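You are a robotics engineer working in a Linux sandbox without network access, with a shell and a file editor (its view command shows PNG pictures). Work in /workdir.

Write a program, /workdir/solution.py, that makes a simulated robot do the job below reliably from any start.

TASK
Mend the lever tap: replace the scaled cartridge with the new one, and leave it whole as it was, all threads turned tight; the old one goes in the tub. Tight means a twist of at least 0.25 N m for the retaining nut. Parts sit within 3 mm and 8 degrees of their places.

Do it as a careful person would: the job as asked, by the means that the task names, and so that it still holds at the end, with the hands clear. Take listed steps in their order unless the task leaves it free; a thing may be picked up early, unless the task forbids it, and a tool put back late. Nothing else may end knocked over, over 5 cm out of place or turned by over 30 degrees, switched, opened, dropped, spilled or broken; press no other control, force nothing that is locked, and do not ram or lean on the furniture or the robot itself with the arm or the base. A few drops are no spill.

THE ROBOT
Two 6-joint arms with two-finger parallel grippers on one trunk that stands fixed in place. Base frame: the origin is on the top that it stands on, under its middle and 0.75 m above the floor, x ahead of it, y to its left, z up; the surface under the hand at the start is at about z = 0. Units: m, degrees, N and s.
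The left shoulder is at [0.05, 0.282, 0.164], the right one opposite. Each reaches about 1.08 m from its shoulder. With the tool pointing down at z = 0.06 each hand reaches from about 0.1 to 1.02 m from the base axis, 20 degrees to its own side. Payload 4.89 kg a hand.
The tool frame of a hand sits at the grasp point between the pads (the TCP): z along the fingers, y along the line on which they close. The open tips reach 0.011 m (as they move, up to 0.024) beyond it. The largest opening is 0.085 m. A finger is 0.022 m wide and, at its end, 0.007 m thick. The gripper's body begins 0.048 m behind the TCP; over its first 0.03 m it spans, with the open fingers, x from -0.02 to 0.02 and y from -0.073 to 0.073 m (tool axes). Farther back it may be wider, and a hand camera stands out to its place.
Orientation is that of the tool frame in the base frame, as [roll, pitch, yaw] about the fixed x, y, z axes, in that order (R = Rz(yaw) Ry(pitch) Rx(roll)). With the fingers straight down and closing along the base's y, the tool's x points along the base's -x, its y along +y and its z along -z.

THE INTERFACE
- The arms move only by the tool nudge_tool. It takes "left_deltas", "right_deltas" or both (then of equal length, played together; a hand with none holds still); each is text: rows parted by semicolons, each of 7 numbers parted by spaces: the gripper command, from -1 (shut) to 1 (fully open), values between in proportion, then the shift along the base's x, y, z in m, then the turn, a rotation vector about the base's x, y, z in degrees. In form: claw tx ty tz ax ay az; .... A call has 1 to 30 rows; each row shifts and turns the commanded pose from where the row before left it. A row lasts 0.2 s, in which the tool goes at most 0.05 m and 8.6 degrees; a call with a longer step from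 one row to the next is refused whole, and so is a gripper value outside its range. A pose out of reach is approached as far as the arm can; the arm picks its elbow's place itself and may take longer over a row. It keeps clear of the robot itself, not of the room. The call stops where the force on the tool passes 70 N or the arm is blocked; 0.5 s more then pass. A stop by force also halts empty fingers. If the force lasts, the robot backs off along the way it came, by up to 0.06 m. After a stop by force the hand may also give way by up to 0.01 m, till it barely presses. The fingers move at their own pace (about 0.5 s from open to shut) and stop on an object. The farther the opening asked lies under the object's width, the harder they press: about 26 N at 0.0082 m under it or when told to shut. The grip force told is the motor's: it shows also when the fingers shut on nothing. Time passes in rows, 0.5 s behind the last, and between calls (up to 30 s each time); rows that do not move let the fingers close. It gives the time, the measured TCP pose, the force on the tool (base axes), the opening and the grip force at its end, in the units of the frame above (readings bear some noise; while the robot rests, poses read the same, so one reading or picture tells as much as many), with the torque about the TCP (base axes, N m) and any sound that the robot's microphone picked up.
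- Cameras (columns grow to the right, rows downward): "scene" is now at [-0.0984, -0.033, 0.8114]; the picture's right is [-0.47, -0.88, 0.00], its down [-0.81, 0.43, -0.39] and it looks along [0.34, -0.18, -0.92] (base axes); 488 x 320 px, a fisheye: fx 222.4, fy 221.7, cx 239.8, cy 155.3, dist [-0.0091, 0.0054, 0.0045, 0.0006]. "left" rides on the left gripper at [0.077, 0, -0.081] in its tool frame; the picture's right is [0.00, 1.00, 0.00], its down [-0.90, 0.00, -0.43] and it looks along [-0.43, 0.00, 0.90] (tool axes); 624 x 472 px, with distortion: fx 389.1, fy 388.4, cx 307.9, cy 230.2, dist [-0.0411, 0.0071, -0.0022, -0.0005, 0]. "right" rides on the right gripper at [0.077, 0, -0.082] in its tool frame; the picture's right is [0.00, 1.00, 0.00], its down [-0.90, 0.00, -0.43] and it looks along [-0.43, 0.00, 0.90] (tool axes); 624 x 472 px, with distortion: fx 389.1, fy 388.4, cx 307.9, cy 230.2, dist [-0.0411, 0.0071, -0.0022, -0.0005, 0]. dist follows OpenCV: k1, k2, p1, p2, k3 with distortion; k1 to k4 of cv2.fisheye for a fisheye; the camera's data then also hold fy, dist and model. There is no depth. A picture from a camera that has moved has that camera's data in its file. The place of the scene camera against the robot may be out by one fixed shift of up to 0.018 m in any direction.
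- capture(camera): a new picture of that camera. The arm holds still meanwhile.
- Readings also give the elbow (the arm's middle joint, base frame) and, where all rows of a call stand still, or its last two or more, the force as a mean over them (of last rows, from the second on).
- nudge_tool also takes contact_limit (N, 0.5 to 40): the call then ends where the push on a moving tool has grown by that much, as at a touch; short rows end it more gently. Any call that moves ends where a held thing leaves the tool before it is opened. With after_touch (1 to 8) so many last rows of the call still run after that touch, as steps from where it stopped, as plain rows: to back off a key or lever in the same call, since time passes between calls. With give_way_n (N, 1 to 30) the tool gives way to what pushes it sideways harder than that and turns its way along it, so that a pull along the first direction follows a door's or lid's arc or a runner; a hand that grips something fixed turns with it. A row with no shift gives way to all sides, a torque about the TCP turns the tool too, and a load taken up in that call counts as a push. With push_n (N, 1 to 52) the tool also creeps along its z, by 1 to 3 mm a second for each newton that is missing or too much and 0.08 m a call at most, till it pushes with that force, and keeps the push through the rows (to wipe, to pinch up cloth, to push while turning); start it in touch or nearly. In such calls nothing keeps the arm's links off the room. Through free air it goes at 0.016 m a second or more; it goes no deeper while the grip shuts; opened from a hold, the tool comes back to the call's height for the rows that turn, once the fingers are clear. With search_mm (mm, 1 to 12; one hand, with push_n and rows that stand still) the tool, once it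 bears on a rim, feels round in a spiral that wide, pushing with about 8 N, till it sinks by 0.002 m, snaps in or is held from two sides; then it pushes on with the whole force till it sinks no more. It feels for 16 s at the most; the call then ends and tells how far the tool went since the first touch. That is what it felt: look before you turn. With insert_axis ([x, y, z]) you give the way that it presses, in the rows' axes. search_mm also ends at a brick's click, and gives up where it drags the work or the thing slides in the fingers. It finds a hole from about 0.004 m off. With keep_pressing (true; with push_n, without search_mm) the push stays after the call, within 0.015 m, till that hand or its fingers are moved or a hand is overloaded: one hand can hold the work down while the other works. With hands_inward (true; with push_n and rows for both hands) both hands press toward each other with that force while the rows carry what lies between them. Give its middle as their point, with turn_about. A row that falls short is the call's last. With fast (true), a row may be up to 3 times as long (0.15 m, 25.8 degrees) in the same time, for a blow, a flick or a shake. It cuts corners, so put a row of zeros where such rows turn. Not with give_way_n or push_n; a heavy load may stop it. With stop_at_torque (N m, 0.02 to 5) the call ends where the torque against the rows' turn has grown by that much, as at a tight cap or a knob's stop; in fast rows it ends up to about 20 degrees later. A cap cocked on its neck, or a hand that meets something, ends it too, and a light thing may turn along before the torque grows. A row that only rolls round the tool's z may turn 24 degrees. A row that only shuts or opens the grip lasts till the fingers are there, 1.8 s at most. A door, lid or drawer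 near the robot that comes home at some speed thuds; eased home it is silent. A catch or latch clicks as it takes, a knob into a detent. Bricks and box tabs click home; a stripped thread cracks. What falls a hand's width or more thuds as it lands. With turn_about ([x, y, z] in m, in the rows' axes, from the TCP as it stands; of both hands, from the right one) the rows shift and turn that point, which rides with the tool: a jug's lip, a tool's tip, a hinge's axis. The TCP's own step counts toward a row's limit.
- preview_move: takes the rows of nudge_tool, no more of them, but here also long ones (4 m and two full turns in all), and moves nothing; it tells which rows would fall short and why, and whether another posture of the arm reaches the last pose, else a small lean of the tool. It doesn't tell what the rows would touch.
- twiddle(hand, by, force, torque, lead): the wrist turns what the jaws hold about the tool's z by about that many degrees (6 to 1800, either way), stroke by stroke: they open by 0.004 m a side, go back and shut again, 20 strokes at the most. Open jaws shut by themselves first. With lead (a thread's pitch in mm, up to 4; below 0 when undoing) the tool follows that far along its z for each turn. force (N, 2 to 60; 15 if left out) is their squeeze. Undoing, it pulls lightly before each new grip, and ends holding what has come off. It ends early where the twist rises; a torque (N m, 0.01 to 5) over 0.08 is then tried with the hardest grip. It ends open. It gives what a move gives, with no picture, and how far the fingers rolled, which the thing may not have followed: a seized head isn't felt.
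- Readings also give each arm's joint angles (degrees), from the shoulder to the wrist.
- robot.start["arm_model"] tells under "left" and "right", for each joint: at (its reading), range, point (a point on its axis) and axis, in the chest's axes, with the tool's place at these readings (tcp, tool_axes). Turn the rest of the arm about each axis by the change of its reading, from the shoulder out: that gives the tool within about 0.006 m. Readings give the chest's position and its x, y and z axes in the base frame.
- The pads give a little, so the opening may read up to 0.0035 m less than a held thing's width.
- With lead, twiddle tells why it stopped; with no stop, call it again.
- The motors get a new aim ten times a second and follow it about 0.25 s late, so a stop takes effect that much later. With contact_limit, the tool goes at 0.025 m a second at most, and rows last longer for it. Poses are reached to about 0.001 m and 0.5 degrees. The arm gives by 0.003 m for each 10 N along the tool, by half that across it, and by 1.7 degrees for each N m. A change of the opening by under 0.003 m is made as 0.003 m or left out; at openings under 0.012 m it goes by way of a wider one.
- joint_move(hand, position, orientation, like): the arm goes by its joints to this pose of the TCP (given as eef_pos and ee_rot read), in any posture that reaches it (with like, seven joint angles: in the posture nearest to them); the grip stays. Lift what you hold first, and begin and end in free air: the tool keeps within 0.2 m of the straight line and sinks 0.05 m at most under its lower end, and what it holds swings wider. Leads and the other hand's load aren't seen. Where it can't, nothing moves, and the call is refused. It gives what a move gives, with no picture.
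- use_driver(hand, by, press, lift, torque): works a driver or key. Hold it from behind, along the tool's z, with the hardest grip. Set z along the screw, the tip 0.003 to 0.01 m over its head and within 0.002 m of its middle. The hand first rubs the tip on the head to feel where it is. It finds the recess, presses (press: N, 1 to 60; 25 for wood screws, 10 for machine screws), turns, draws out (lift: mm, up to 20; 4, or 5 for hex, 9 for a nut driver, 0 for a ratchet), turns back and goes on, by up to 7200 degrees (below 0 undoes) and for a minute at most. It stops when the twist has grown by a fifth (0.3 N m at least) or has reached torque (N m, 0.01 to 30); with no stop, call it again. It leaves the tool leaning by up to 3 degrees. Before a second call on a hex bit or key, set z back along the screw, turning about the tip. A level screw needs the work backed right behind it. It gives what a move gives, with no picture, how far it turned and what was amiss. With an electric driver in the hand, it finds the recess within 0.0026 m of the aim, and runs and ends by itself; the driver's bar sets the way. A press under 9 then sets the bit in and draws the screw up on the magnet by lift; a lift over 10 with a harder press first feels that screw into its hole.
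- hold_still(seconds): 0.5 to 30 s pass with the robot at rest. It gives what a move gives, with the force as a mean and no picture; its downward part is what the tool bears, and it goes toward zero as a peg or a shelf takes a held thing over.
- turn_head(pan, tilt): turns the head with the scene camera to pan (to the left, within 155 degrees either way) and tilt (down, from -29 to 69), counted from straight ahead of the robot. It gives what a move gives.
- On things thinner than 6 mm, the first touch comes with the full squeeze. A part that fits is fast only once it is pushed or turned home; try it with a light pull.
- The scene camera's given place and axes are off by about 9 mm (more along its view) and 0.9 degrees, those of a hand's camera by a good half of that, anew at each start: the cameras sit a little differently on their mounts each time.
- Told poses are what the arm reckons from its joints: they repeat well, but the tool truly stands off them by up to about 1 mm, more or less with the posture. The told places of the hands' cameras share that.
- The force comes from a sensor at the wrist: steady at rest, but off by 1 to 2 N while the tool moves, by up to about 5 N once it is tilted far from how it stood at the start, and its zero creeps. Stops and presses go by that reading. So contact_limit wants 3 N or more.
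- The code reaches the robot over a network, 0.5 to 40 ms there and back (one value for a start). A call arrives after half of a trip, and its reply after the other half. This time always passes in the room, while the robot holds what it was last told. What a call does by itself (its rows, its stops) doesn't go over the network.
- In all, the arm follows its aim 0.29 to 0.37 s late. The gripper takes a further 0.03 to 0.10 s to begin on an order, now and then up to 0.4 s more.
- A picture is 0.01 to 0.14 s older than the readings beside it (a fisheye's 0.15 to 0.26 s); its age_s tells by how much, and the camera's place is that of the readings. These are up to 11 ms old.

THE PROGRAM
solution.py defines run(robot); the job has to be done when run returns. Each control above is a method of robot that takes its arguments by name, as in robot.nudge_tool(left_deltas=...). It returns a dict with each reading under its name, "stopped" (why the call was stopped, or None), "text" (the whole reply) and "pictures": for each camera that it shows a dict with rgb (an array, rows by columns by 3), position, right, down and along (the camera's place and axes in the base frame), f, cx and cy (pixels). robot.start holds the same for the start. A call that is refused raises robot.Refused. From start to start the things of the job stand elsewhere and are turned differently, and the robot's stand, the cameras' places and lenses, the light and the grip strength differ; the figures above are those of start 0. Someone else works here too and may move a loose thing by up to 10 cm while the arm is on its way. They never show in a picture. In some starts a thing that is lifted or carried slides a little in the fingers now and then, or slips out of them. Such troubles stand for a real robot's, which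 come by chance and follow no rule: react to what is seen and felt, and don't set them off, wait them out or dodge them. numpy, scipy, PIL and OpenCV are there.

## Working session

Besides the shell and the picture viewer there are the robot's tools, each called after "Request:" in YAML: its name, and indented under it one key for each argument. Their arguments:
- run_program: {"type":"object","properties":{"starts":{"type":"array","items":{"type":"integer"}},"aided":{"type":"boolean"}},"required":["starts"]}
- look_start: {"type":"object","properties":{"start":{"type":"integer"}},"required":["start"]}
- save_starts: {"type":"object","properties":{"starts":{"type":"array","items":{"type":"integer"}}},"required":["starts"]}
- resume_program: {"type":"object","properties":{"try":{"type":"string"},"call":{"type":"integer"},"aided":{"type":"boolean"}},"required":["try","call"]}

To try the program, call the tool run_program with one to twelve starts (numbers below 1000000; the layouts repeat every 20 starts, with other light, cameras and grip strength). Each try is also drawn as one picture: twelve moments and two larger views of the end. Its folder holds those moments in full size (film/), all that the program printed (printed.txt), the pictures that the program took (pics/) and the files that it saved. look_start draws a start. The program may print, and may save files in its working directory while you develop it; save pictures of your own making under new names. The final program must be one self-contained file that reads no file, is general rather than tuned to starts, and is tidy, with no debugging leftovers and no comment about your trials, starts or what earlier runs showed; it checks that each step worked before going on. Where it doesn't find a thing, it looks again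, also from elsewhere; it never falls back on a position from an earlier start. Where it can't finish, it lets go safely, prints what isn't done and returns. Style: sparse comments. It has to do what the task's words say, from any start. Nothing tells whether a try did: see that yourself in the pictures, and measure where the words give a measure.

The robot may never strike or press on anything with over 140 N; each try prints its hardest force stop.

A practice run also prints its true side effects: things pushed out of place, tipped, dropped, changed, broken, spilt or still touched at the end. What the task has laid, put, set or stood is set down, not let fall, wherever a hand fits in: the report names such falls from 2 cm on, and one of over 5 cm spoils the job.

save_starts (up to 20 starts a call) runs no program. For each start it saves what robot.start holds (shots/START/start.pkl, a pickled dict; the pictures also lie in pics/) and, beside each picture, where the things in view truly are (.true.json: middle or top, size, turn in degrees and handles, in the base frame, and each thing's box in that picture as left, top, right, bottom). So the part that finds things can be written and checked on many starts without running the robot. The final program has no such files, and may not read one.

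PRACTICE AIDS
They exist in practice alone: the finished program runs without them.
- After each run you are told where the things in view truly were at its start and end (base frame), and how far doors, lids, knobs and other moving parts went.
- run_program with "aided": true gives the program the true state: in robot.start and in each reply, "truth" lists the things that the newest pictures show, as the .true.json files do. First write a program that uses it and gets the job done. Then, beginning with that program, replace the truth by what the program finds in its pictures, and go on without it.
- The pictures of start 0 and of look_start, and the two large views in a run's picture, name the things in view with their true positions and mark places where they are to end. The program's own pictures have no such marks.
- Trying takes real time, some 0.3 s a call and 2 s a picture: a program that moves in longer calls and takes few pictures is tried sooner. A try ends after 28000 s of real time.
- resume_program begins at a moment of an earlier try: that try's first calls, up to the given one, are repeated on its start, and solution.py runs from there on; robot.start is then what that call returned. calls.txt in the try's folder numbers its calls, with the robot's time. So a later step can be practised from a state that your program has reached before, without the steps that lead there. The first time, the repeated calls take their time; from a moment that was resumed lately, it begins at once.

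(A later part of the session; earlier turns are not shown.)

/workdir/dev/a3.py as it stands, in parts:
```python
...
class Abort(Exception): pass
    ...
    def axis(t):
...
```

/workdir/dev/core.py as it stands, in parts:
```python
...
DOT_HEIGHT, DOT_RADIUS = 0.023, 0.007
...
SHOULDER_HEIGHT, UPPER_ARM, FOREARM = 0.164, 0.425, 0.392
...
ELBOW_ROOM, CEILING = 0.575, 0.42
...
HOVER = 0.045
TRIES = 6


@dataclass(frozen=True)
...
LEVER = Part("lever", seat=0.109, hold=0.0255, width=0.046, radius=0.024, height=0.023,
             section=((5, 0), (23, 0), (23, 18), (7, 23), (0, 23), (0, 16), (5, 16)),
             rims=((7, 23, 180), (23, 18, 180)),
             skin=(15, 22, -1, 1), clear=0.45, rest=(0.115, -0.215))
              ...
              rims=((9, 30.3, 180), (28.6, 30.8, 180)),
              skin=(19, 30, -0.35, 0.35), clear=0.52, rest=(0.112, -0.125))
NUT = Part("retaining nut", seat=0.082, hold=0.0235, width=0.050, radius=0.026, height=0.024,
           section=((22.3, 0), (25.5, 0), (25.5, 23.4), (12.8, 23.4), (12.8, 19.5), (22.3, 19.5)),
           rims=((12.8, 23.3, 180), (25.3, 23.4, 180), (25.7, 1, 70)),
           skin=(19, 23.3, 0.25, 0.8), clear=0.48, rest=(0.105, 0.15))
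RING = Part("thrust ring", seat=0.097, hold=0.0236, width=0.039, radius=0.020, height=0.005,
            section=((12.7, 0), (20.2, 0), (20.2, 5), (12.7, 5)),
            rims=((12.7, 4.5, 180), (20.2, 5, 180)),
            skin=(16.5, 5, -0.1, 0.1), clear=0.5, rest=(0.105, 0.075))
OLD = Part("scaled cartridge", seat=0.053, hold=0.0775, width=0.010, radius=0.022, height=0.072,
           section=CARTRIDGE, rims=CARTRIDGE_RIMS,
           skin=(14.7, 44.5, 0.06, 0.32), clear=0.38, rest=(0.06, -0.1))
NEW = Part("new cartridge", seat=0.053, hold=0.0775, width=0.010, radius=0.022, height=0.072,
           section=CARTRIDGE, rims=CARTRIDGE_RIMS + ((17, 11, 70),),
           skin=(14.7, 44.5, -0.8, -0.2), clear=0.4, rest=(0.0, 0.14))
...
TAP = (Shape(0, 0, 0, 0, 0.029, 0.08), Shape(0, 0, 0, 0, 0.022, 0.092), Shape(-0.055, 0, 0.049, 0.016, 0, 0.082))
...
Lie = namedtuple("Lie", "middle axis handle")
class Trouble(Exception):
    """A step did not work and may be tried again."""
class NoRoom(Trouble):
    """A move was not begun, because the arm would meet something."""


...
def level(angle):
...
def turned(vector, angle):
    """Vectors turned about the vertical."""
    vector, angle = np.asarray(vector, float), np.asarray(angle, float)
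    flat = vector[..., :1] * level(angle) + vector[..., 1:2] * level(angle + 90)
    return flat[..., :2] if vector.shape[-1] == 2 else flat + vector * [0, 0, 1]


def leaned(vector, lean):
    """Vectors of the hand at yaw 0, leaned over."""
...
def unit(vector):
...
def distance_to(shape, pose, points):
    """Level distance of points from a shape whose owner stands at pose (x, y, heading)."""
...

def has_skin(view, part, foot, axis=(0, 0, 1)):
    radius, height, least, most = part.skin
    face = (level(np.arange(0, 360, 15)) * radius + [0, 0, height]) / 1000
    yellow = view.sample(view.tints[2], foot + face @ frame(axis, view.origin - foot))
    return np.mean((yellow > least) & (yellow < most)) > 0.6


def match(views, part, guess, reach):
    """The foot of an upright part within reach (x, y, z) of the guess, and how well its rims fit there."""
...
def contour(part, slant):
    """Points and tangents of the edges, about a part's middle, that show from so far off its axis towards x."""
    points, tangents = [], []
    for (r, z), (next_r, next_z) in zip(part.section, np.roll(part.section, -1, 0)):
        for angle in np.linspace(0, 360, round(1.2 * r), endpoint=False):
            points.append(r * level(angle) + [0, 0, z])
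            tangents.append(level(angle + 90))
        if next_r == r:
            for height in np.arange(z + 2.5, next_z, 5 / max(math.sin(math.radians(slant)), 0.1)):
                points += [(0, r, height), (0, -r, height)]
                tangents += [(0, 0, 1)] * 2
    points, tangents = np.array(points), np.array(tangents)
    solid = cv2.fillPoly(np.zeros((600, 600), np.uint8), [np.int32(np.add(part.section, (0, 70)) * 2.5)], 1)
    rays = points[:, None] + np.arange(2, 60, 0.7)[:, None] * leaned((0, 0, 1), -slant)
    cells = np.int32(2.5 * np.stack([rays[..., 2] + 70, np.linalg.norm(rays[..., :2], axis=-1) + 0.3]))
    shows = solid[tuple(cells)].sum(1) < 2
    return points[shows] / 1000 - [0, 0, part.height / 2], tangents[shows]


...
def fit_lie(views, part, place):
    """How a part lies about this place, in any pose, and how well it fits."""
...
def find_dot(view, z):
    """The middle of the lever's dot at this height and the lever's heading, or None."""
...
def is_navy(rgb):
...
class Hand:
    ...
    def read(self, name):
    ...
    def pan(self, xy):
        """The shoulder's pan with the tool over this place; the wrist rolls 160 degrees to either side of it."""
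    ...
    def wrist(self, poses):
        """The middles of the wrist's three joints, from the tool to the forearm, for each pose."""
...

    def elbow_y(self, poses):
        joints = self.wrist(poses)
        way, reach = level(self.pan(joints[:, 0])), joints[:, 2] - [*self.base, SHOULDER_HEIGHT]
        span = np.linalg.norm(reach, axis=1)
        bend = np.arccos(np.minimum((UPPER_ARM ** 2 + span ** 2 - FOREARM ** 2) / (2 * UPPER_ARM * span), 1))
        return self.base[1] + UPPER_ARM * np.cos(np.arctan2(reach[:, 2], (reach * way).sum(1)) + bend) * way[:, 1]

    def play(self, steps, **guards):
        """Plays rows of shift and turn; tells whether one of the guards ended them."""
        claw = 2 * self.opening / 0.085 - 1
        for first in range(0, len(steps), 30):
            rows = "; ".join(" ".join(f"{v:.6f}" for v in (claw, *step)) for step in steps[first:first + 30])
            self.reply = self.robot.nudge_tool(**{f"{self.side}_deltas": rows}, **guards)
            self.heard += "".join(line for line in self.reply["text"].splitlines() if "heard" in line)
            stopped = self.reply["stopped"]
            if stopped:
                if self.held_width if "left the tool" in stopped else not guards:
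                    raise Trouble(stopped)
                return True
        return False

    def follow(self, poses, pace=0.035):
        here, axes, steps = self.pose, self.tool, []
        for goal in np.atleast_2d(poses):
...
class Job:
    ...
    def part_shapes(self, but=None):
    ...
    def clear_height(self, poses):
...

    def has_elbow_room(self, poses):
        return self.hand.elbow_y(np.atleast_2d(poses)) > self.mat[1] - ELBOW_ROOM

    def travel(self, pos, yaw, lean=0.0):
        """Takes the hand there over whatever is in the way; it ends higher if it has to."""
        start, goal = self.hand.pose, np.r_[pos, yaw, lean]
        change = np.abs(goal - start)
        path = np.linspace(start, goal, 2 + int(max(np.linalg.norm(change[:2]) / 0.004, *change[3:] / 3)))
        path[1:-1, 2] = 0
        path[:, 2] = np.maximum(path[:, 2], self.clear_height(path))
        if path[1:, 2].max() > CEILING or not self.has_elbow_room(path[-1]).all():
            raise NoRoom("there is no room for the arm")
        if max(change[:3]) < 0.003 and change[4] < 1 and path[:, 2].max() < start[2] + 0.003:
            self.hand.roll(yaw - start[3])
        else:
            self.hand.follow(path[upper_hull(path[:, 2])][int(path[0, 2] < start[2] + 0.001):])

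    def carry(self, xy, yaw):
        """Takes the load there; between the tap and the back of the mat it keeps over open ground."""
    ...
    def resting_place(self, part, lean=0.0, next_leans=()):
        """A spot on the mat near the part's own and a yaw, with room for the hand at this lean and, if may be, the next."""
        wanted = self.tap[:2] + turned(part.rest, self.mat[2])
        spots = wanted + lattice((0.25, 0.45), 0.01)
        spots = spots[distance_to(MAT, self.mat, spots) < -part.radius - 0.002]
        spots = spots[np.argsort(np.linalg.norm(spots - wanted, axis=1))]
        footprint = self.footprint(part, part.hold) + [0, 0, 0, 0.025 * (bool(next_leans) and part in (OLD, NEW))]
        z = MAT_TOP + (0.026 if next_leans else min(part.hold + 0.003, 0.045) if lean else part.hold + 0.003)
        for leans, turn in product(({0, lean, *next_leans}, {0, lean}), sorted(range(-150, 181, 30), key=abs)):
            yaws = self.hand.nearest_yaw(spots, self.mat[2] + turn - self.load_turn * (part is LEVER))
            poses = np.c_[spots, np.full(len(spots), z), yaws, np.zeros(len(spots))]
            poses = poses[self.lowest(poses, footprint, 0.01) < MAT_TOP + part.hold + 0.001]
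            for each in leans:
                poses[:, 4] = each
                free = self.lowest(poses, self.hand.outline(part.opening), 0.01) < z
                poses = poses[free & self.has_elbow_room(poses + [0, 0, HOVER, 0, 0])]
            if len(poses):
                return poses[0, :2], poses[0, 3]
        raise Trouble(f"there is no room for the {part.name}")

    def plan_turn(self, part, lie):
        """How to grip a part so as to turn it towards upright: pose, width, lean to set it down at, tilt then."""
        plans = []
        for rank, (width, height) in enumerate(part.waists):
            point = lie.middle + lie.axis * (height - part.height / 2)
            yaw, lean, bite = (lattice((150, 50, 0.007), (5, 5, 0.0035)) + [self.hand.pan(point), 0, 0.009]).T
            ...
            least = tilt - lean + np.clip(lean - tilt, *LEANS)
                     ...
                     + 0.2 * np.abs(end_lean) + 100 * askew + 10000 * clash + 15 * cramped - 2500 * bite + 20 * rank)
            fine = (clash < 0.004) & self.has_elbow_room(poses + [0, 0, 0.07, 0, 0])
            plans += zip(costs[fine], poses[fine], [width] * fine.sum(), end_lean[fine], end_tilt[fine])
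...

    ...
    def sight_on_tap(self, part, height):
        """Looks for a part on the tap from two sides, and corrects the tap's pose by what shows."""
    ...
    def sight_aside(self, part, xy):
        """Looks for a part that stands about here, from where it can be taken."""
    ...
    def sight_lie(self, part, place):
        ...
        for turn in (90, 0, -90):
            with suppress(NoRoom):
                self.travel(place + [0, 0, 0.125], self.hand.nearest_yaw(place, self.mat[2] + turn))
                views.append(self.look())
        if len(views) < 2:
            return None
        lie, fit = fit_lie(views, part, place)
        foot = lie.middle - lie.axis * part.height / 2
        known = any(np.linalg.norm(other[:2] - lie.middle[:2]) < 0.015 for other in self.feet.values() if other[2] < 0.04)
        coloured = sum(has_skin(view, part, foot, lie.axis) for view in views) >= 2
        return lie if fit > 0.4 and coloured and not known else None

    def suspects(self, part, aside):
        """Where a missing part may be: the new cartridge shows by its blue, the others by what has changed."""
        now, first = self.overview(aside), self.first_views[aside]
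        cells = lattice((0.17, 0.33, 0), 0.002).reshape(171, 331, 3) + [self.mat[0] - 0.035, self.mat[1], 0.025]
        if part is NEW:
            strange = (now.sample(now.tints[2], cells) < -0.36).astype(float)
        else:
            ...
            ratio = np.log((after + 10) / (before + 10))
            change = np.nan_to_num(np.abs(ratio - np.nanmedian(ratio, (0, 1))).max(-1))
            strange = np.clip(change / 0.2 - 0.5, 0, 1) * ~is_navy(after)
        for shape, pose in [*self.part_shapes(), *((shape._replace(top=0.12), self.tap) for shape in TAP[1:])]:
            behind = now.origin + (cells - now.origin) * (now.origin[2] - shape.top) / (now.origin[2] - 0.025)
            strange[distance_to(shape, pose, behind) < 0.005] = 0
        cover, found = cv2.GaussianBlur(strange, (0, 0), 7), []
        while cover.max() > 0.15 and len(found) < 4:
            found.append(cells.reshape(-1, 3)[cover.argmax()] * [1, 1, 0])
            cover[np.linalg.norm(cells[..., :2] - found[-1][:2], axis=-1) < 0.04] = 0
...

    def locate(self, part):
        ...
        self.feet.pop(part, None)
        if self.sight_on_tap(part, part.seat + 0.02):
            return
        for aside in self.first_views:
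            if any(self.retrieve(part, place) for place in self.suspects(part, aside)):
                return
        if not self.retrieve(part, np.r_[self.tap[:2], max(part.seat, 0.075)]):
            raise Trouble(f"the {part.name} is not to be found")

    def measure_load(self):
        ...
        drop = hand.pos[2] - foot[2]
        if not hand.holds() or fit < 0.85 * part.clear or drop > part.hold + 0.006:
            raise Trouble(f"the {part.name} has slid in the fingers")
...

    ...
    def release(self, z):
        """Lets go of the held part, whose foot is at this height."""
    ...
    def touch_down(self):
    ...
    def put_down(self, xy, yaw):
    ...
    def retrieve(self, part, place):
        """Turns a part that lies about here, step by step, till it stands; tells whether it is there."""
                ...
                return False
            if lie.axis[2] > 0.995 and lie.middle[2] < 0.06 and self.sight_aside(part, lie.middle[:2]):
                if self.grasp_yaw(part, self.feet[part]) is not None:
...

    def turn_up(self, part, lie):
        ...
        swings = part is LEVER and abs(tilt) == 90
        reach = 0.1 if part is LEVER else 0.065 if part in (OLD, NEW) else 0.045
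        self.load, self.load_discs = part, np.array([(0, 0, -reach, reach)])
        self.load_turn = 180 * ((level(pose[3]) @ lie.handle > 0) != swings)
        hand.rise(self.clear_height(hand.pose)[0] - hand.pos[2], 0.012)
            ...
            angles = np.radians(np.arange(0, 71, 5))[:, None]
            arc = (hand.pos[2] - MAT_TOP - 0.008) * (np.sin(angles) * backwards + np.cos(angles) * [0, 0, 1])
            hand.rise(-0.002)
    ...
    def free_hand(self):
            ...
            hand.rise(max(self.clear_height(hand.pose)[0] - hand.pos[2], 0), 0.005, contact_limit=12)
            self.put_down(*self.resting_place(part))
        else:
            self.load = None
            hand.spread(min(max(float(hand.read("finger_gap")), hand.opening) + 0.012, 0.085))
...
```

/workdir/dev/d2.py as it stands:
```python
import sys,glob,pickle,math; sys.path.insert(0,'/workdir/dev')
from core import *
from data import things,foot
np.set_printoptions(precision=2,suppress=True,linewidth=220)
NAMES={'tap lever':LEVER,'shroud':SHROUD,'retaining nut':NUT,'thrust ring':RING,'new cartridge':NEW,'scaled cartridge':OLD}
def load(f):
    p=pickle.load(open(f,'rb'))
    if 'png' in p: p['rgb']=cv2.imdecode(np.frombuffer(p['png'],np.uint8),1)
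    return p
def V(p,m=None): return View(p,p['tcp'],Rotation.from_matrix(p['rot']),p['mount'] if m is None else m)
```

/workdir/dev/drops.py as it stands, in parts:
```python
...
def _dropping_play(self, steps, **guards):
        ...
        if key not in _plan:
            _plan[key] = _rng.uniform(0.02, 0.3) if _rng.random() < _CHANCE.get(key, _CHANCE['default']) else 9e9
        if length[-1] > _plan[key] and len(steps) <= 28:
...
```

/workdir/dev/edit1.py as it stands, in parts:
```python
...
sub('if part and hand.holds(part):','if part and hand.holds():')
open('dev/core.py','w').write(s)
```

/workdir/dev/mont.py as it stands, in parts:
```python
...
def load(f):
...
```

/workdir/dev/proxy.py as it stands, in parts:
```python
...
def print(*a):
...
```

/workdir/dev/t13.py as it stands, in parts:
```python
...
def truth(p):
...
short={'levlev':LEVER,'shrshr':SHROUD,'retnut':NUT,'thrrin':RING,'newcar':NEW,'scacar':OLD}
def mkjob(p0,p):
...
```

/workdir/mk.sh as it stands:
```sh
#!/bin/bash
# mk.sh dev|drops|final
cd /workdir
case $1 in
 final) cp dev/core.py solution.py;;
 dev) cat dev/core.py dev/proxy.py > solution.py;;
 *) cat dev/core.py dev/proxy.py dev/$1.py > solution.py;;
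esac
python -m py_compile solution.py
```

```bash
cd /workdir && for p in newcar thrrin retnut shrshr levlev; do echo "== $p"; for d in runs/01[789]_* runs/02*; do grep "insert<put_on $p" $d/log.txt | grep "STOP\|stay<insert" | awk '{printf "%s%s ", ($4 ~ /^stay/ ? "s" : ""), $8}'; printf "| "; done; echo; done
```

```text
== newcar
130.3 | 130.3 | 130.1 | 130.7 | | 130.5 | 130.7 | 131.0 | 165.6 164.7 s130.0 | | 130.7 | 165.5 130.3 | 130.4 | 130.0 | 130.5 | | | 165.6 131.0 | | | | | 130.5 | 131.2 | | | 165.2 130.1 | 129.8 | | 165.0 130.2 | | 129.9 | 165.1 130.1 | | | 130.9 | 166.2 130.8 | 130.0 | 
== thrrin
120.4 | 120.3 | 120.3 | 120.0 | | 115.2 | 121.0 | 119.8 | 120.2 | | 120.6 | 120.2 | 124.8 119.4 | 119.9 | 120.8 | | | | | | | | 124.1 123.7 115.7 | 119.6 | | | | 121.5 | | 121.1 | | 120.3 | 119.8 | | | 127.1 120.8 | 120.6 | 120.3 | 
== retnut
111.7 | 111.4 | 111.7 | 112.9 | | 111.7 | 110.7 | 84.2 111.0 | 114.7 114.6 s111.2 | | 111.5 | 111.6 | 110.9 | 111.8 | 111.5 | | | | | | | | 111.8 | 113.6 | | | | | | 111.1 | | 110.9 | 111.9 | | | 112.2 | 110.3 | 111.4 | 
== shrshr
103.8 103.6 104.0 103.8 | 103.6 103.6 103.7 103.6 | 104.1 | 103.0 | | 103.6 | 104.0 | 103.2 | 103.8 | | 104.0 | 104.0 | 103.5 | 103.6 | 104.2 | | | | | | | | 103.7 | 102.8 | | | | | | 109.2 109.2 s109.1 109.1 s109.3 109.5 103.1 | | 103.3 | 104.1 | | | 102.9 | 103.6 | 103.4 | 
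== levlev
136.6 | 148.5 148.8 s136.6 | 136.7 | 149.0 136.6 | | 148.6 136.8 | 148.1 136.2 | 148.8 148.0 s135.8 | 139.3 136.6 | | 148.9 141.1 s136.5 | 136.0 | 135.8 | 146.7 139.1 s135.5 | 148.2 148.2 135.8 | | | | | | | | 120.5 136.3 | 148.4 136.4 | | | | | | 148.8 136.6 | | 148.0 135.9 | 135.4 | | | 135.5 | 147.2 136.2 | 135.8 | 
```

```bash
cd /workdir && python - <<'EOF'
s=open('dev/core.py').read()
def rep(a,b,n=1):
    global s
    assert s.count(a)==n,(a,s.count(a))
    s=s.replace(a,b)

# reach
rep('''    def elbow_y(self, poses):
        joints = self.wrist(poses)
        way, reach = level(self.pan(joints[:, 0])), joints[:, 2] - [*self.base, SHOULDER_HEIGHT]
        span = np.linalg.norm(reach, axis=1)
        bend = np.arccos(np.minimum((UPPER_ARM ** 2 + span ** 2 - FOREARM ** 2) / (2 * UPPER_ARM * span), 1))
        return self.base[1] + UPPER_ARM * np.cos(np.arctan2(reach[:, 2], (reach * way).sum(1)) + bend) * way[:, 1]
''','''    def reaches(self, poses, least_y):
        """Whether the arm can take each of these poses with its elbow no farther to the right than this."""
        joints = self.wrist(poses)
        way, reach = level(self.pan(joints[:, 0])), joints[:, 2] - [*self.base, SHOULDER_HEIGHT]
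        span = np.linalg.norm(reach, axis=1)
        bend = np.arccos(np.minimum((UPPER_ARM ** 2 + span ** 2 - FOREARM ** 2) / (2 * UPPER_ARM * span), 1))
        elbow = UPPER_ARM * np.cos(np.arctan2(reach[:, 2], (reach * way).sum(1)) + bend)
        return (self.base[1] + elbow * way[:, 1] > least_y) & (span > 0.175) & (span < 0.8)
''')
rep('''    def has_elbow_room(self, poses):
        return self.hand.elbow_y(np.atleast_2d(poses)) > self.mat[1] - ELBOW_ROOM
''','''    def in_reach(self, poses, rises=(0, 0.07)):
        return np.all([self.hand.reaches(poses + [0, 0, rise, 0, 0], self.mat[1] - ELBOW_ROOM) for rise in rises], 0)
''')
rep("free & self.has_elbow_room(poses + [0, 0, HOVER, 0, 0])","free & self.in_reach(poses)")
rep("self.has_elbow_room(poses + [0, 0, 0.07, 0, 0])","self.in_reach(poses)")
rep('''        path[1:-1, 2] = 0
        path[:, 2] = np.maximum(path[:, 2], self.clear_height(path))
        if path[1:, 2].max() > CEILING or not self.has_elbow_room(path[-1]).all():
''','''        needs = self.clear_height(path)
        needs[:min(np.argmax(needs < CEILING), 6)] = start[2]  # it may leave the margin of a tall thing
        path[1:-1, 2] = 0
        path[:, 2] = np.maximum(path[:, 2], needs)
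        if needs.max() > CEILING or not self.in_reach(path[-1:], (0,)):
''')
rep('''                return True
        return False
''','''                return True
            if "out of reach" in self.reply["text"]:
                raise NoRoom("the arm does not reach there")
        return False
''')
rep('''    """A move was not begun, because the arm would meet something."""''','''    """The arm cannot go there."""''')

# sighting
rep('''        lie, fit = fit_lie(views, part, place)
        foot = lie.middle - lie.axis * part.height / 2
        known = any(np.linalg.norm(other[:2] - lie.middle[:2]) < 0.015 for other in self.feet.values() if other[2] < 0.04)
        coloured = sum(has_skin(view, part, foot, lie.axis) for view in views) >= 2
        return lie if fit > 0.4 and coloured and not known else None
''','''        lie, fit = fit_lie(views, part, place)
        foot = lie.middle - lie.axis * part.height / 2
        known = any(np.linalg.norm(other - foot) < 0.015 for other in self.feet.values() if other[2] < 0.04)
        coloured = sum(has_skin(view, part, foot, lie.axis) for view in views) >= 2
        if fit < 0.92 * part.clear or known or not coloured:
            return None
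        ground = self.ground(foot)
        upright, fit = match(views, part, np.r_[foot[:2], ground], (0.008, 0.008, 0.006))
        if lie.axis[2] > 0.9 and foot[2] < 0.04 and fit > part.clear and upright[2] < ground + 0.0025:
            return Lie(upright + UP * part.height / 2, UP, unit(lie.handle * [1, 1, 0]))
        return lie
''')
rep('''            if lie.axis[2] > 0.995 and lie.middle[2] < 0.06 and self.sight_aside(part, lie.middle[:2]):''',
    '''            if lie.axis is UP and self.sight_aside(part, lie.middle[:2]):''')
rep('''TRIES = 6
''','''TRIES = 6
UP = np.array([0.0, 0.0, 1.0])
''')
s=s.replace("leaned((0, 0, 1),","leaned(UP,").replace("axis=(0, 0, 1))","axis=UP)").replace("np.cos(angles) * [0, 0, 1]","np.cos(angles) * UP").replace("vector * [0, 0, 1]","vector * UP")
rep('''skin=(16.5, 5, -0.1, 0.1), clear=0.5,''','''skin=(16.5, 5, -0.1, 0.1), clear=0.6,''')
rep('''skin=(19, 30, -0.35, 0.35), clear=0.52,''','''skin=(19, 30, -0.35, 0.35), clear=0.53,''')

rep('''            change = np.nan_to_num(np.abs(ratio - np.nanmedian(ratio, (0, 1))).max(-1))
            strange = np.clip(change / 0.2 - 0.5, 0, 1) * ~is_navy(after)
        for shape, pose in [*self.part_shapes(), *((shape._replace(top=0.12), self.tap) for shape in TAP[1:])]:
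            behind = now.origin + (cells - now.origin) * (now.origin[2] - shape.top) / (now.origin[2] - 0.025)
            strange[distance_to(shape, pose, behind) < 0.005] = 0
        cover, found = cv2.GaussianBlur(strange, (0, 0), 7), []
        while cover.max() > 0.15 and len(found) < 4:
''','''            ratio = np.nan_to_num(ratio - np.nanmedian(ratio, (0, 1)))
            change = np.max([ratio.max(-1), np.ptp(ratio, axis=-1), -ratio.max(-1) / 4], 0)  # shadows count less
            strange = np.clip(change / 0.2 - 0.5, 0, 1) * ~is_navy(after)
        for shape, pose in [*self.part_shapes(), *((shape, self.tap) for shape in TAP)]:
            for z in np.arange(shape.top, max(shape.top - 0.05, 0), -0.02):
                behind = now.origin + (cells - now.origin) * (now.origin[2] - z) / (now.origin[2] - 0.025)
                strange[distance_to(shape, pose, behind) < 0.005] = 0
        cover, found = cv2.GaussianBlur(strange, (0, 0), 7, borderType=cv2.BORDER_CONSTANT), []
        while cover.max() > 0.12 and len(found) < 5:
''')
rep('''        if self.sight_on_tap(part, part.seat + 0.02):
            return
        for aside in self.first_views:
            if any(self.retrieve(part, place) for place in self.suspects(part, aside)):
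                return
        if not self.retrieve(part, np.r_[self.tap[:2], max(part.seat, 0.075)]):
            raise Trouble(f"the {part.name} is not to be found")
''','''        if self.sight_on_tap(part, part.seat + 0.03) or self.retrieve(part, np.r_[self.tap[:2], max(part.seat, 0.075)]):
            return
        if not any(self.retrieve(part, place) for aside in self.first_views for place in self.suspects(part, aside)):
            raise Trouble(f"the {part.name} is not to be found")
''')

# turn_up load
rep('''        reach = 0.1 if part is LEVER else 0.065 if part in (OLD, NEW) else 0.045
        self.load, self.load_discs = part, np.array([(0, 0, -reach, reach)])
''','''        balls = [(lie.middle + lie.axis * along, part.radius + 0.008) for along in (-part.height / 3, part.height / 3)]
        balls += [(lie.middle + lie.handle * out + lie.axis * 0.012, 0.02) for out in (0.04, 0.075)]
        self.load = part
        self.load_discs = np.array([(*leaned(turned(middle - hand.pos, -pose[3]), -pose[4]) - UP * radius, radius)
                                    for middle, radius in balls])
''')
rep('''self.mat[2] + turn - self.load_turn * (part is LEVER))''','''self.mat[2] + turn)''')
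rep('''            self.put_down(*self.resting_place(part))
        else:
''','''            with suppress(NoRoom):
                xy, yaw = self.resting_place(part)
                self.carry(xy, yaw)
            self.touch_down()
            self.release(float(self.ground(hand.pos)))
        else:
''')
rep('''        raise Trouble(f"there is no room for the {part.name}")''','''        raise NoRoom(f"there is no room for the {part.name}")''')
open('dev/core.py','w').write(s)
EOF
cat > dev/t15.py <<'EOF'
# suspects on logged overviews of drop runs
from t13 import *
import re
for d in sorted(glob.glob('/workdir/runs/'+sys.argv[1])):
    fs=sorted(glob.glob(d+'/[0-9]*_overview_*.pkl')); p0=None; seen=set()
    for f in fs:
        p=load(f)
        if 'suspects' not in p['where']: continue
        if p0 is None: p0=p; continue
        if 'set_out' in p['where'] or abs(p['tcp'][1]-p0['tcp'][1])>0.02: continue
        part=short[f.split('_')[-1][:-4]]; t=truth(p)
        k=t.get([n for n in NAMES if NAMES[n] is part][0])
        key=(part.name,str(k and np.round(k['centre'],2)))
        if key in seen: continue
        seen.add(key)
        j,v0=mkjob(p0,p)
        for name,pt in NAMES.items():
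            if name in t and pt is not part:
                kk=t[name]; j.feet[pt]=np.r_[kk['centre'][:2],kk['foot_top_z'][0]]
                if pt is LEVER:
                    dd=find_dot(V(p),kk['foot_top_z'][0]+DOT_HEIGHT)
                    if dd: j.feet[pt][:2]=dd[0][:2]; j.headings[pt]=dd[1]
            elif pt is not part and pt in (NUT,RING,OLD): j.feet[pt]=np.r_[j.tap[:2],pt.seat]
        j.first_views[0.0]=v0; j.overview=lambda a:V(p)
        c=np.array(k['centre'][:2])*1000 if k else np.zeros(2)
        print(f[-36:-22],part.name[:9],None if k is None else (k['centre'],k['tilt']),[np.int32(x[:2]*1000-c).tolist() for x in j.suspects(part,0.0)])
EOF
cd dev && python t13.py | sed 's/array//g'; python t15.py '020_*'
```

```text
127 21 shroud true (([270., -55.,  26.]), 14) [([275., -60.]), ([311., -42.]), ([251., -92.]), ([293., -96.]), ([277., -20.])] tap [210.59  20.23  -0.44]
132 32 retaining nut true (([294., -61.,  25.]), 21) [([293., -60.]), ([329., -78.]), ([ 295., -100.]), ([259., -82.]), ([269., -28.])] tap [260.03  19.51  -0.09]
132 46 scaled cartridge true (([239., -73.,  45.]), 30) [([239., -74.]), ([239., -34.]), ([ 239., -114.]), ([ 237., -210.]), ([ 187., -204.])] tap [260.03  19.51  -0.09]
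133 41 thrust ring true (([308.,  85.,  17.]), 31) [([307.,  82.]), ([ 195., -212.]), ([ 235., -214.]), ([ 257., -132.]), ([211., 344.])] tap [260.22  19.47  -0.2 ]
134 14 lever true (([289., -89.,  21.]), 168) [([ 308., -114.]), ([284., -82.]), ([ 190., -202.]), ([ 242., -208.]), ([260., -50.])] tap [259.76  19.65   0.57]
135 15 lever true (([116.,   4.,  13.]), 173) [([ 195., -205.]), ([ 249., -207.]), ([185., -97.]), ([93., -1.]), ([ 177., -169.])] tap [259.59  19.82  -0.34]
136 32 scaled cartridge true (([173., -48.,  35.]), 71) [([176., -63.]), ([174., -23.]), ([ 176., -103.]), ([140., -81.])] tap [210.68  19.35   0.15]
137 18 shroud true (([256.,  11.,  32.]), 180) [([271.,   7.]), ([253.,  43.]), ([237., -15.]), ([  65., -227.]), ([ 105., -231.])] tap [210.09  69.98   0.27]
137 36 scaled cartridge true (([242., -20.,  24.]), 90) [([229., -17.]), ([269., -15.]), ([193., -35.])] tap [210.09  69.98   0.27]
138 39 thrust ring true (([310.,  83.,  17.]), 150) [([309.,  81.]), ([ 255., -121.])] tap [260.63  19.27   0.06]
140 18 shroud true (([334., -65.,  26.]), 166) [([346., -74.]), ([402., 192.]), ([310., -92.]), ([324., -40.]), ([114., 336.])] tap [260.43  19.51  -0.32]
141 17 shroud true (([351., -71.,  34.]), 90) [([363., -78.]), ([387., -46.]), ([ 339., -110.])] tap [260.5   19.63  -0.01]
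020_start142/0 retaining ([0.367, 0.09, 0.017], 0) [[-4, -3], [35, -1], [13, 32], [-274, 176], [-272, 136]]
020_start142/0 new cartr ([0.22, 0.133, 0.041], 0) [[-1, 0]]
020_start142/0 thrust ri ([0.344, 0.079, 0.008], 0) [[-3, -4], [-89, -202], [60, -254]]
020_start143/0 thrust ri ([0.286, 0.09, 0.008], 0) [[-5, -3], [-215, 246], [-171, 252], [-131, 256], [74, 128]]
020_start144/0 lever ([0.22, 0.018, 0.11], 57) [[71, -322], [31, -316], [-8, -310], [-48, -304], [-90, -298]]
020_start144/0 lever ([0.11, -0.229, 0.011], 175) [[11, -5], [-18, 22], [15, -45], [21, 34], [179, -75]]
020_start145/0 lever ([0.341, 0.061, 0.02], 0) [[23, 0], [-16, 2], [-56, -1], [63, 0], [-164, -117]]
020_start145/0 lever ([0.35, 0.049, 0.02], 0) [[24, 6], [-15, -1], [-55, -7], [-167, -141], [-173, -101]]
020_start145/0 retaining ([0.364, 0.203, 0.017], 0) [[-3, 0], [36, 2], [14, 36], [18, -33], [-27, -31]]
020_start145/0 thrust ri ([0.355, 0.188, 0.008], 0) [[-4, -2]]
020_start145/0 thrust ri ([0.319, 0.163, 0.017], 31) [[0, 0], [-162, 86], [-60, -187]]
020_start145/0 thrust ri ([0.316, 0.204, 0.014], 21) [[-3, 0], [-159, 45], [-57, -228]]
020_start145/1 lever ([0.329, 0.066, 0.02], 0) [[23, 0], [-16, 1], [-172, 183], [-72, -90], [63, 0]]
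020_start145/1 lever ([0.338, 0.047, 0.02], 0) [[22, 8], [-15, -5], [-181, 202], [-51, -23], [-81, -71]]
020_start146/0 lever ([0.086, -0.017, 0.013], 178) [[16, -16], [-19, 27], [-45, 341], [48, -40], [-1, 353]]
020_start147/0 retaining ([0.315, 0.087, 0.017], 0) [[-1, -1], [38, 0], [16, 34], [20, -35], [-33, -25]]
020_start148/0 lever ([0.373, -0.048, 0.02], 0) [[-7, 21], [6, -16], [24, -52], [32, -134], [-85, -254]]
020_start148/0 retaining ([0.366, 0.091, 0.017], 0) [[-2, -1], [41, -273], [37, 0], [-62, -395], [-102, -389]]
020_start148/0 new cartr ([0.262, 0.169, 0.041], 0) [[1, 0]]
020_start149/0 lever ([0.227, 0.02, 0.12], 26) []
020_start149/0 lever ([0.173, 0.015, 0.087], 7) []
020_start150/0 retaining ([0.367, 0.09, 0.017], 0) [[-3, -2], [36, 0], [14, 33], [18, -36], [-249, 239]]
020_start150/0 thrust ri None []
020_start151/0 lever ([0.331, -0.087, 0.02], 0) [[22, 0], [-17, -1], [-57, -1], [62, 2], [-215, 380]]
020_start151/0 shroud ([0.353, -0.088, 0.02], 180) [[6, -4], [-25, 19], [-29, -22], [12, 35], [4, -44]]
020_start151/0 retaining ([0.364, 0.084, 0.017], 0) [[-2, 0], [-34, -24], [15, 35], [37, 1], [15, -36]]
020_start151/0 shroud ([0.298, -0.206, 0.02], 180) [[1, 0], [-34, 17], [-30, -24], [41, -2]]
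020_start152/0 lever ([0.379, -0.048, 0.015], 176) [[-25, 7], [12, -6], [22, -120], [-65, 9], [32, -160]]
020_start152/0 lever ([0.156, 0.226, 0.02], 0) [[25, -2], [-14, 0], [19, -350], [247, -398], [243, -28]]
020_start152/0 thrust ri ([0.306, 0.063, 0.02], 0) [[1, -1], [99, 138], [-108, -271], [-68, -273], [93, -229]]
020_start152/0 new cartr ([0.206, 0.124, 0.041], 0) [[-2, -2]]
020_start152/0 retaining ([0.319, 0.055, 0.028], 31) [[0, -1], [-63, -179], [-35, 16], [24, 30], [32, -25]]
020_start152/1 shroud ([0.372, -0.103, 0.02], 0) [[0, -3], [17, -39], [-114, -25], [35, 14], [35, -75]]
020_start152/1 lever ([0.348, -0.194, 0.02], 0) [[21, 3], [-18, 0], [-88, 67], [57, 21], [55, -18]]
020_start153/0 shroud ([0.267, 0.015, 0.11], 29) [[36, -21], [44, 18], [-161, 320], [-121, 324]]
020_start153/0 shroud ([0.264, 0.02, 0.11], 18) [[43, -12], [41, 27], [19, -44]]
020_start153/0 retaining ([0.366, 0.088, 0.017], 0) [[-4, -2], [-168, -296], [-128, -298], [35, 0], [13, 33]]
020_start153/0 retaining ([0.364, 0.119, 0.017], 0) [[-4, 0], [35, -1], [13, -35], [17, 34], [-28, -31]]
```

```bash
cd /workdir && grep -h -B3 "match thrust ring" runs/01[89]*/log.txt runs/020*/log.txt | grep "#\|match thrust" | awk '/#/{split($2,a,"<"); w=a[1]; has=($0 ~ / ring\(/)} /match thrust/{print w, has, $NF}' | sort | awk '{k=$1" "$2; v[k]=v[k]" "$3} END{for(k in v) print k":"v[k]}' | cut -c1-420
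sed -i "s/_CHANCE = .*/_CHANCE = {'default': 0.35, ('scrap', 'scaled cartridge'): 1, ('put_on', 'new cartridge'): 1}/; s/_rng.uniform(0.02, 0.3)/_rng.uniform(0.04, 0.26)/" dev/drops.py && ./mk.sh drops
```

```text
measure_load 1: 0.43 0.51 0.51 0.54 0.54 0.55 0.55 0.56 0.57 0.57 0.58 0.58 0.58 0.58 0.59 0.59 0.59 0.60 0.60 0.60 0.60 0.61 0.61 0.61 0.61 0.61 0.61 0.62 0.63 0.63 0.64 0.64 0.64 0.64 0.65 0.65 0.66 0.70 0.73 0.73 0.75 0.75 0.75 0.76 0.77 0.77 0.77 0.78 0.79 0.80 0.80 0.80 0.80 0.80 0.80 0.81 0.81 0.82 0.82 0.82 0.82 0.82 0.82 0.82 0.82 0.82 0.82 0.82 0.82 0.83 0.83 0.83 0.83 0.83 0.83 0.83 0.83 0.83 0.84 0.84 0.84
sight_aside 0: 0.35
sight_aside 1: 0.35 0.39 0.40 0.41 0.41 0.43 0.46 0.48 0.50 0.52 0.55 0.57 0.60 0.61 0.64 0.66 0.70 0.75 0.91 0.91 0.92 0.92 0.92 0.92 0.92 0.92 0.92 0.92 0.92 0.92 0.92 0.92 0.93 0.93 0.93 0.93 0.93 0.93 0.93 0.93 0.93 0.93 0.93 0.93 0.93 0.93 0.93 0.94 0.94 0.94 0.94 0.94 0.94 0.94 0.94 0.94 0.94 0.94 0.94 0.94 0.94 0.94 0.94 0.94 0.94 0.94 0.94 0.94 0.94 0.94 0.95
sight_on_tap 0: 0.38 0.39 0.40 0.40 0.42
sight_on_tap 1: 0.40 0.41 0.42 0.43 0.43 0.43 0.43 0.44 0.44 0.44 0.44 0.45 0.45 0.45 0.46 0.46 0.47 0.48 0.69 0.71 0.72 0.72 0.72 0.73 0.74 0.75 0.76 0.76 0.76 0.76 0.76 0.76 0.76 0.77 0.77 0.77 0.77 0.77 0.77 0.77 0.78 0.78 0.78 0.78 0.78 0.78 0.78 0.78 0.79 0.79 0.79 0.79 0.79 0.79 0.80 0.80 0.80 0.80 0.80 0.80 0.81 0.81 0.81 0.82
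```

```bash
cd /workdir && grep -A2 "#.*measure_load<insert<put_on thrrin" runs/018_start12[0-3]/log.txt runs/020_start14[57]/log.txt | sed 's/tap=.* ring(/ring(/' | cut -c1-150 | head -40; python dev/mont.py $(ls runs/018_start12[01]/*measure_load_thrrin.pkl) -c 2 -s 1.5 --crop 130 150 490 420
```

```text
runs/018_start120/log.txt:  #35 measure_load<insert<put_on thrrin ring(351 145 f16 y-2 T2) shr(378 -130 f5 y0) lev(342 -227 f5 y1) tap(236 20 f5 y0) t
runs/018_start120/log.txt-    match thrust ring [352.7 145.1  13.9] fit 0.83
runs/018_start120/log.txt-    match thrust ring [351.8 145.2  15. ] fit 0.82
--
runs/018_start120/log.txt:  #36 measure_load<insert<put_on thrrin ring(260 21 f137 y-1 T2) nut(315 -105 f5 y220) shr(378 -130 f5 y0) lev(342 -227 f5 y
runs/018_start120/log.txt-    match thrust ring [261.6  21.3 134.8] fit 0.64
runs/018_start120/log.txt-    match thrust ring [260.6  21.5 136.2] fit 0.63
--
runs/018_start121/log.txt:  #34 measure_load<insert<put_on thrrin ring(349 145 f17 y-1 T1) shr(381 -129 f5 y0) lev(346 -224 f5 y0) tap(235 20 f5 y0) t
runs/018_start121/log.txt-    match thrust ring [350.7 145.2  14.8] fit 0.82
runs/018_start121/log.txt-    match thrust ring [349.8 145.2  16.1] fit 0.78
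--
runs/018_start121/log.txt:  #35 measure_load<insert<put_on thrrin ring(261 20 f137 y0 T1) nut(316 -104 f5 y221) shr(381 -129 f5 y0) lev(346 -224 f5 y0
runs/018_start121/log.txt-    match thrust ring [261.9  20.1 134.8] fit 0.58
runs/018_start121/log.txt-    match thrust ring [260.7  20.2 136.7] fit 0.54
--
runs/018_start123/log.txt:  #35 measure_load<insert<put_on thrrin ring(300 147 f17 y0 T1) shr(329 -130 f5 y0) lev(295 -224 f5 y0) tap(185 20 f5 y0) tu
runs/018_start123/log.txt-    match thrust ring [299.4 147.5  18.1] fit 0.80
runs/018_start123/log.txt-    match thrust ring [301.4 147.4  16. ] fit 0.75
--
runs/018_start123/log.txt:  #36 measure_load<insert<put_on thrrin ring(210 20 f141 y0 T1) nut(266 -104 f5 y211) shr(329 -130 f5 y0) lev(295 -224 f5 y0
runs/018_start123/log.txt-    match thrust ring [210.4  20.8 140.7] fit 0.60
runs/018_start123/log.txt-203 r t=310.3 follow<insert<put_on thrrin p=208.1 20.4 159.6 y=0.3 F=0.5 0.2 0.4 Tz=0.00 g=38.4 ey=-415  
--
runs/020_start145/log.txt:  #81 measure_load<insert<put_on thrrin ring(365 196 f17 y10 T1) nut(364 271 f5 y210) shr(372 -5 f5 y0) lev(347 -94 f5 y0) t
runs/020_start145/log.txt-    match thrust ring [365.1 195.8  16.2] fit 0.84
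runs/020_start145/log.txt-    match thrust ring [364.6 195.9  16.8] fit 0.84
--
runs/020_start145/log.txt:  #103 measure_load<insert<put_on thrrin ring(301 246 f16 y30 T1) nut(364 271 f5 y210) shr(372 -5 f5 y0) lev(347 -94 f5 y0) 
runs/020_start145/log.txt-    match thrust ring [300.6 245.9  15.6] fit 0.82
runs/020_start145/log.txt-    match thrust ring [300.5 246.   15.6] fit 0.82
--
runs/020_start145/log.txt:  #104 measure_load<insert<put_on thrrin ring(260 120 f136 y31 T1) nut(364 271 f5 y210) shr(372 -5 f5 y0) lev(347 -94 f5 y0)
runs/020_start145/log.txt-    match thrust ring [260.2 120.1 133.8] fit 0.58
runs/020_start145/log.txt-    match thrust ring [259.8 120.3 135.6] fit 0.58
--
runs/020_start147/log.txt:  #44 measure_load<insert<put_on thrrin ring(316 95 f16 y0 T1) nut(316 170 f5 y218) shr(321 -105 f5 y1) lev(294 -194 f5 y0) 
runs/020_start147/log.txt-    match thrust ring [316.3  94.5  16.8] fit 0.84
runs/020_start147/log.txt-    match thrust ring [317.1  94.4  15.9] fit 0.83
--
```

View /workdir/v/a.png

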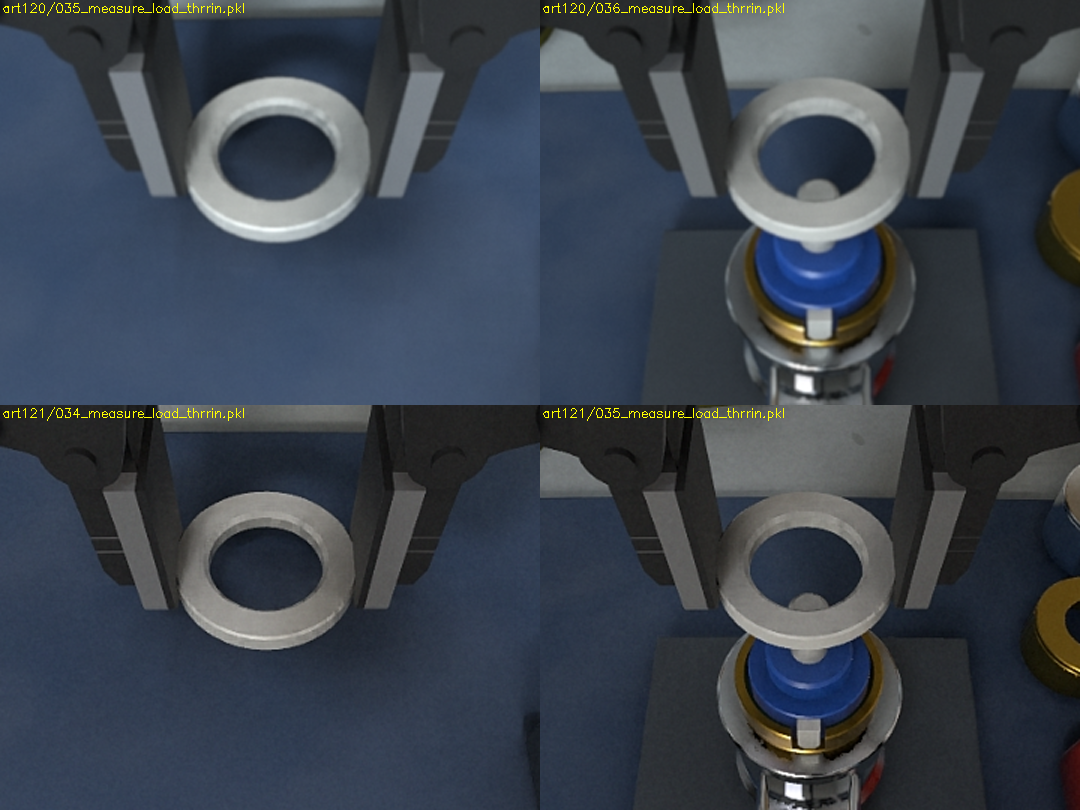

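```bash
cd /workdir && sed -i 's/skin=(16.5, 5, -0.1, 0.1), clear=0.6,/skin=(16.5, 5, -0.1, 0.1), clear=0.55,/; s/fit < 0.85 \* part.clear or drop/fit < 0.8 * part.clear or drop/' dev/core.py && ./mk.sh drops && python -m pyflakes dev/core.py
```

```text
python3.13: No module named pyflakes
```

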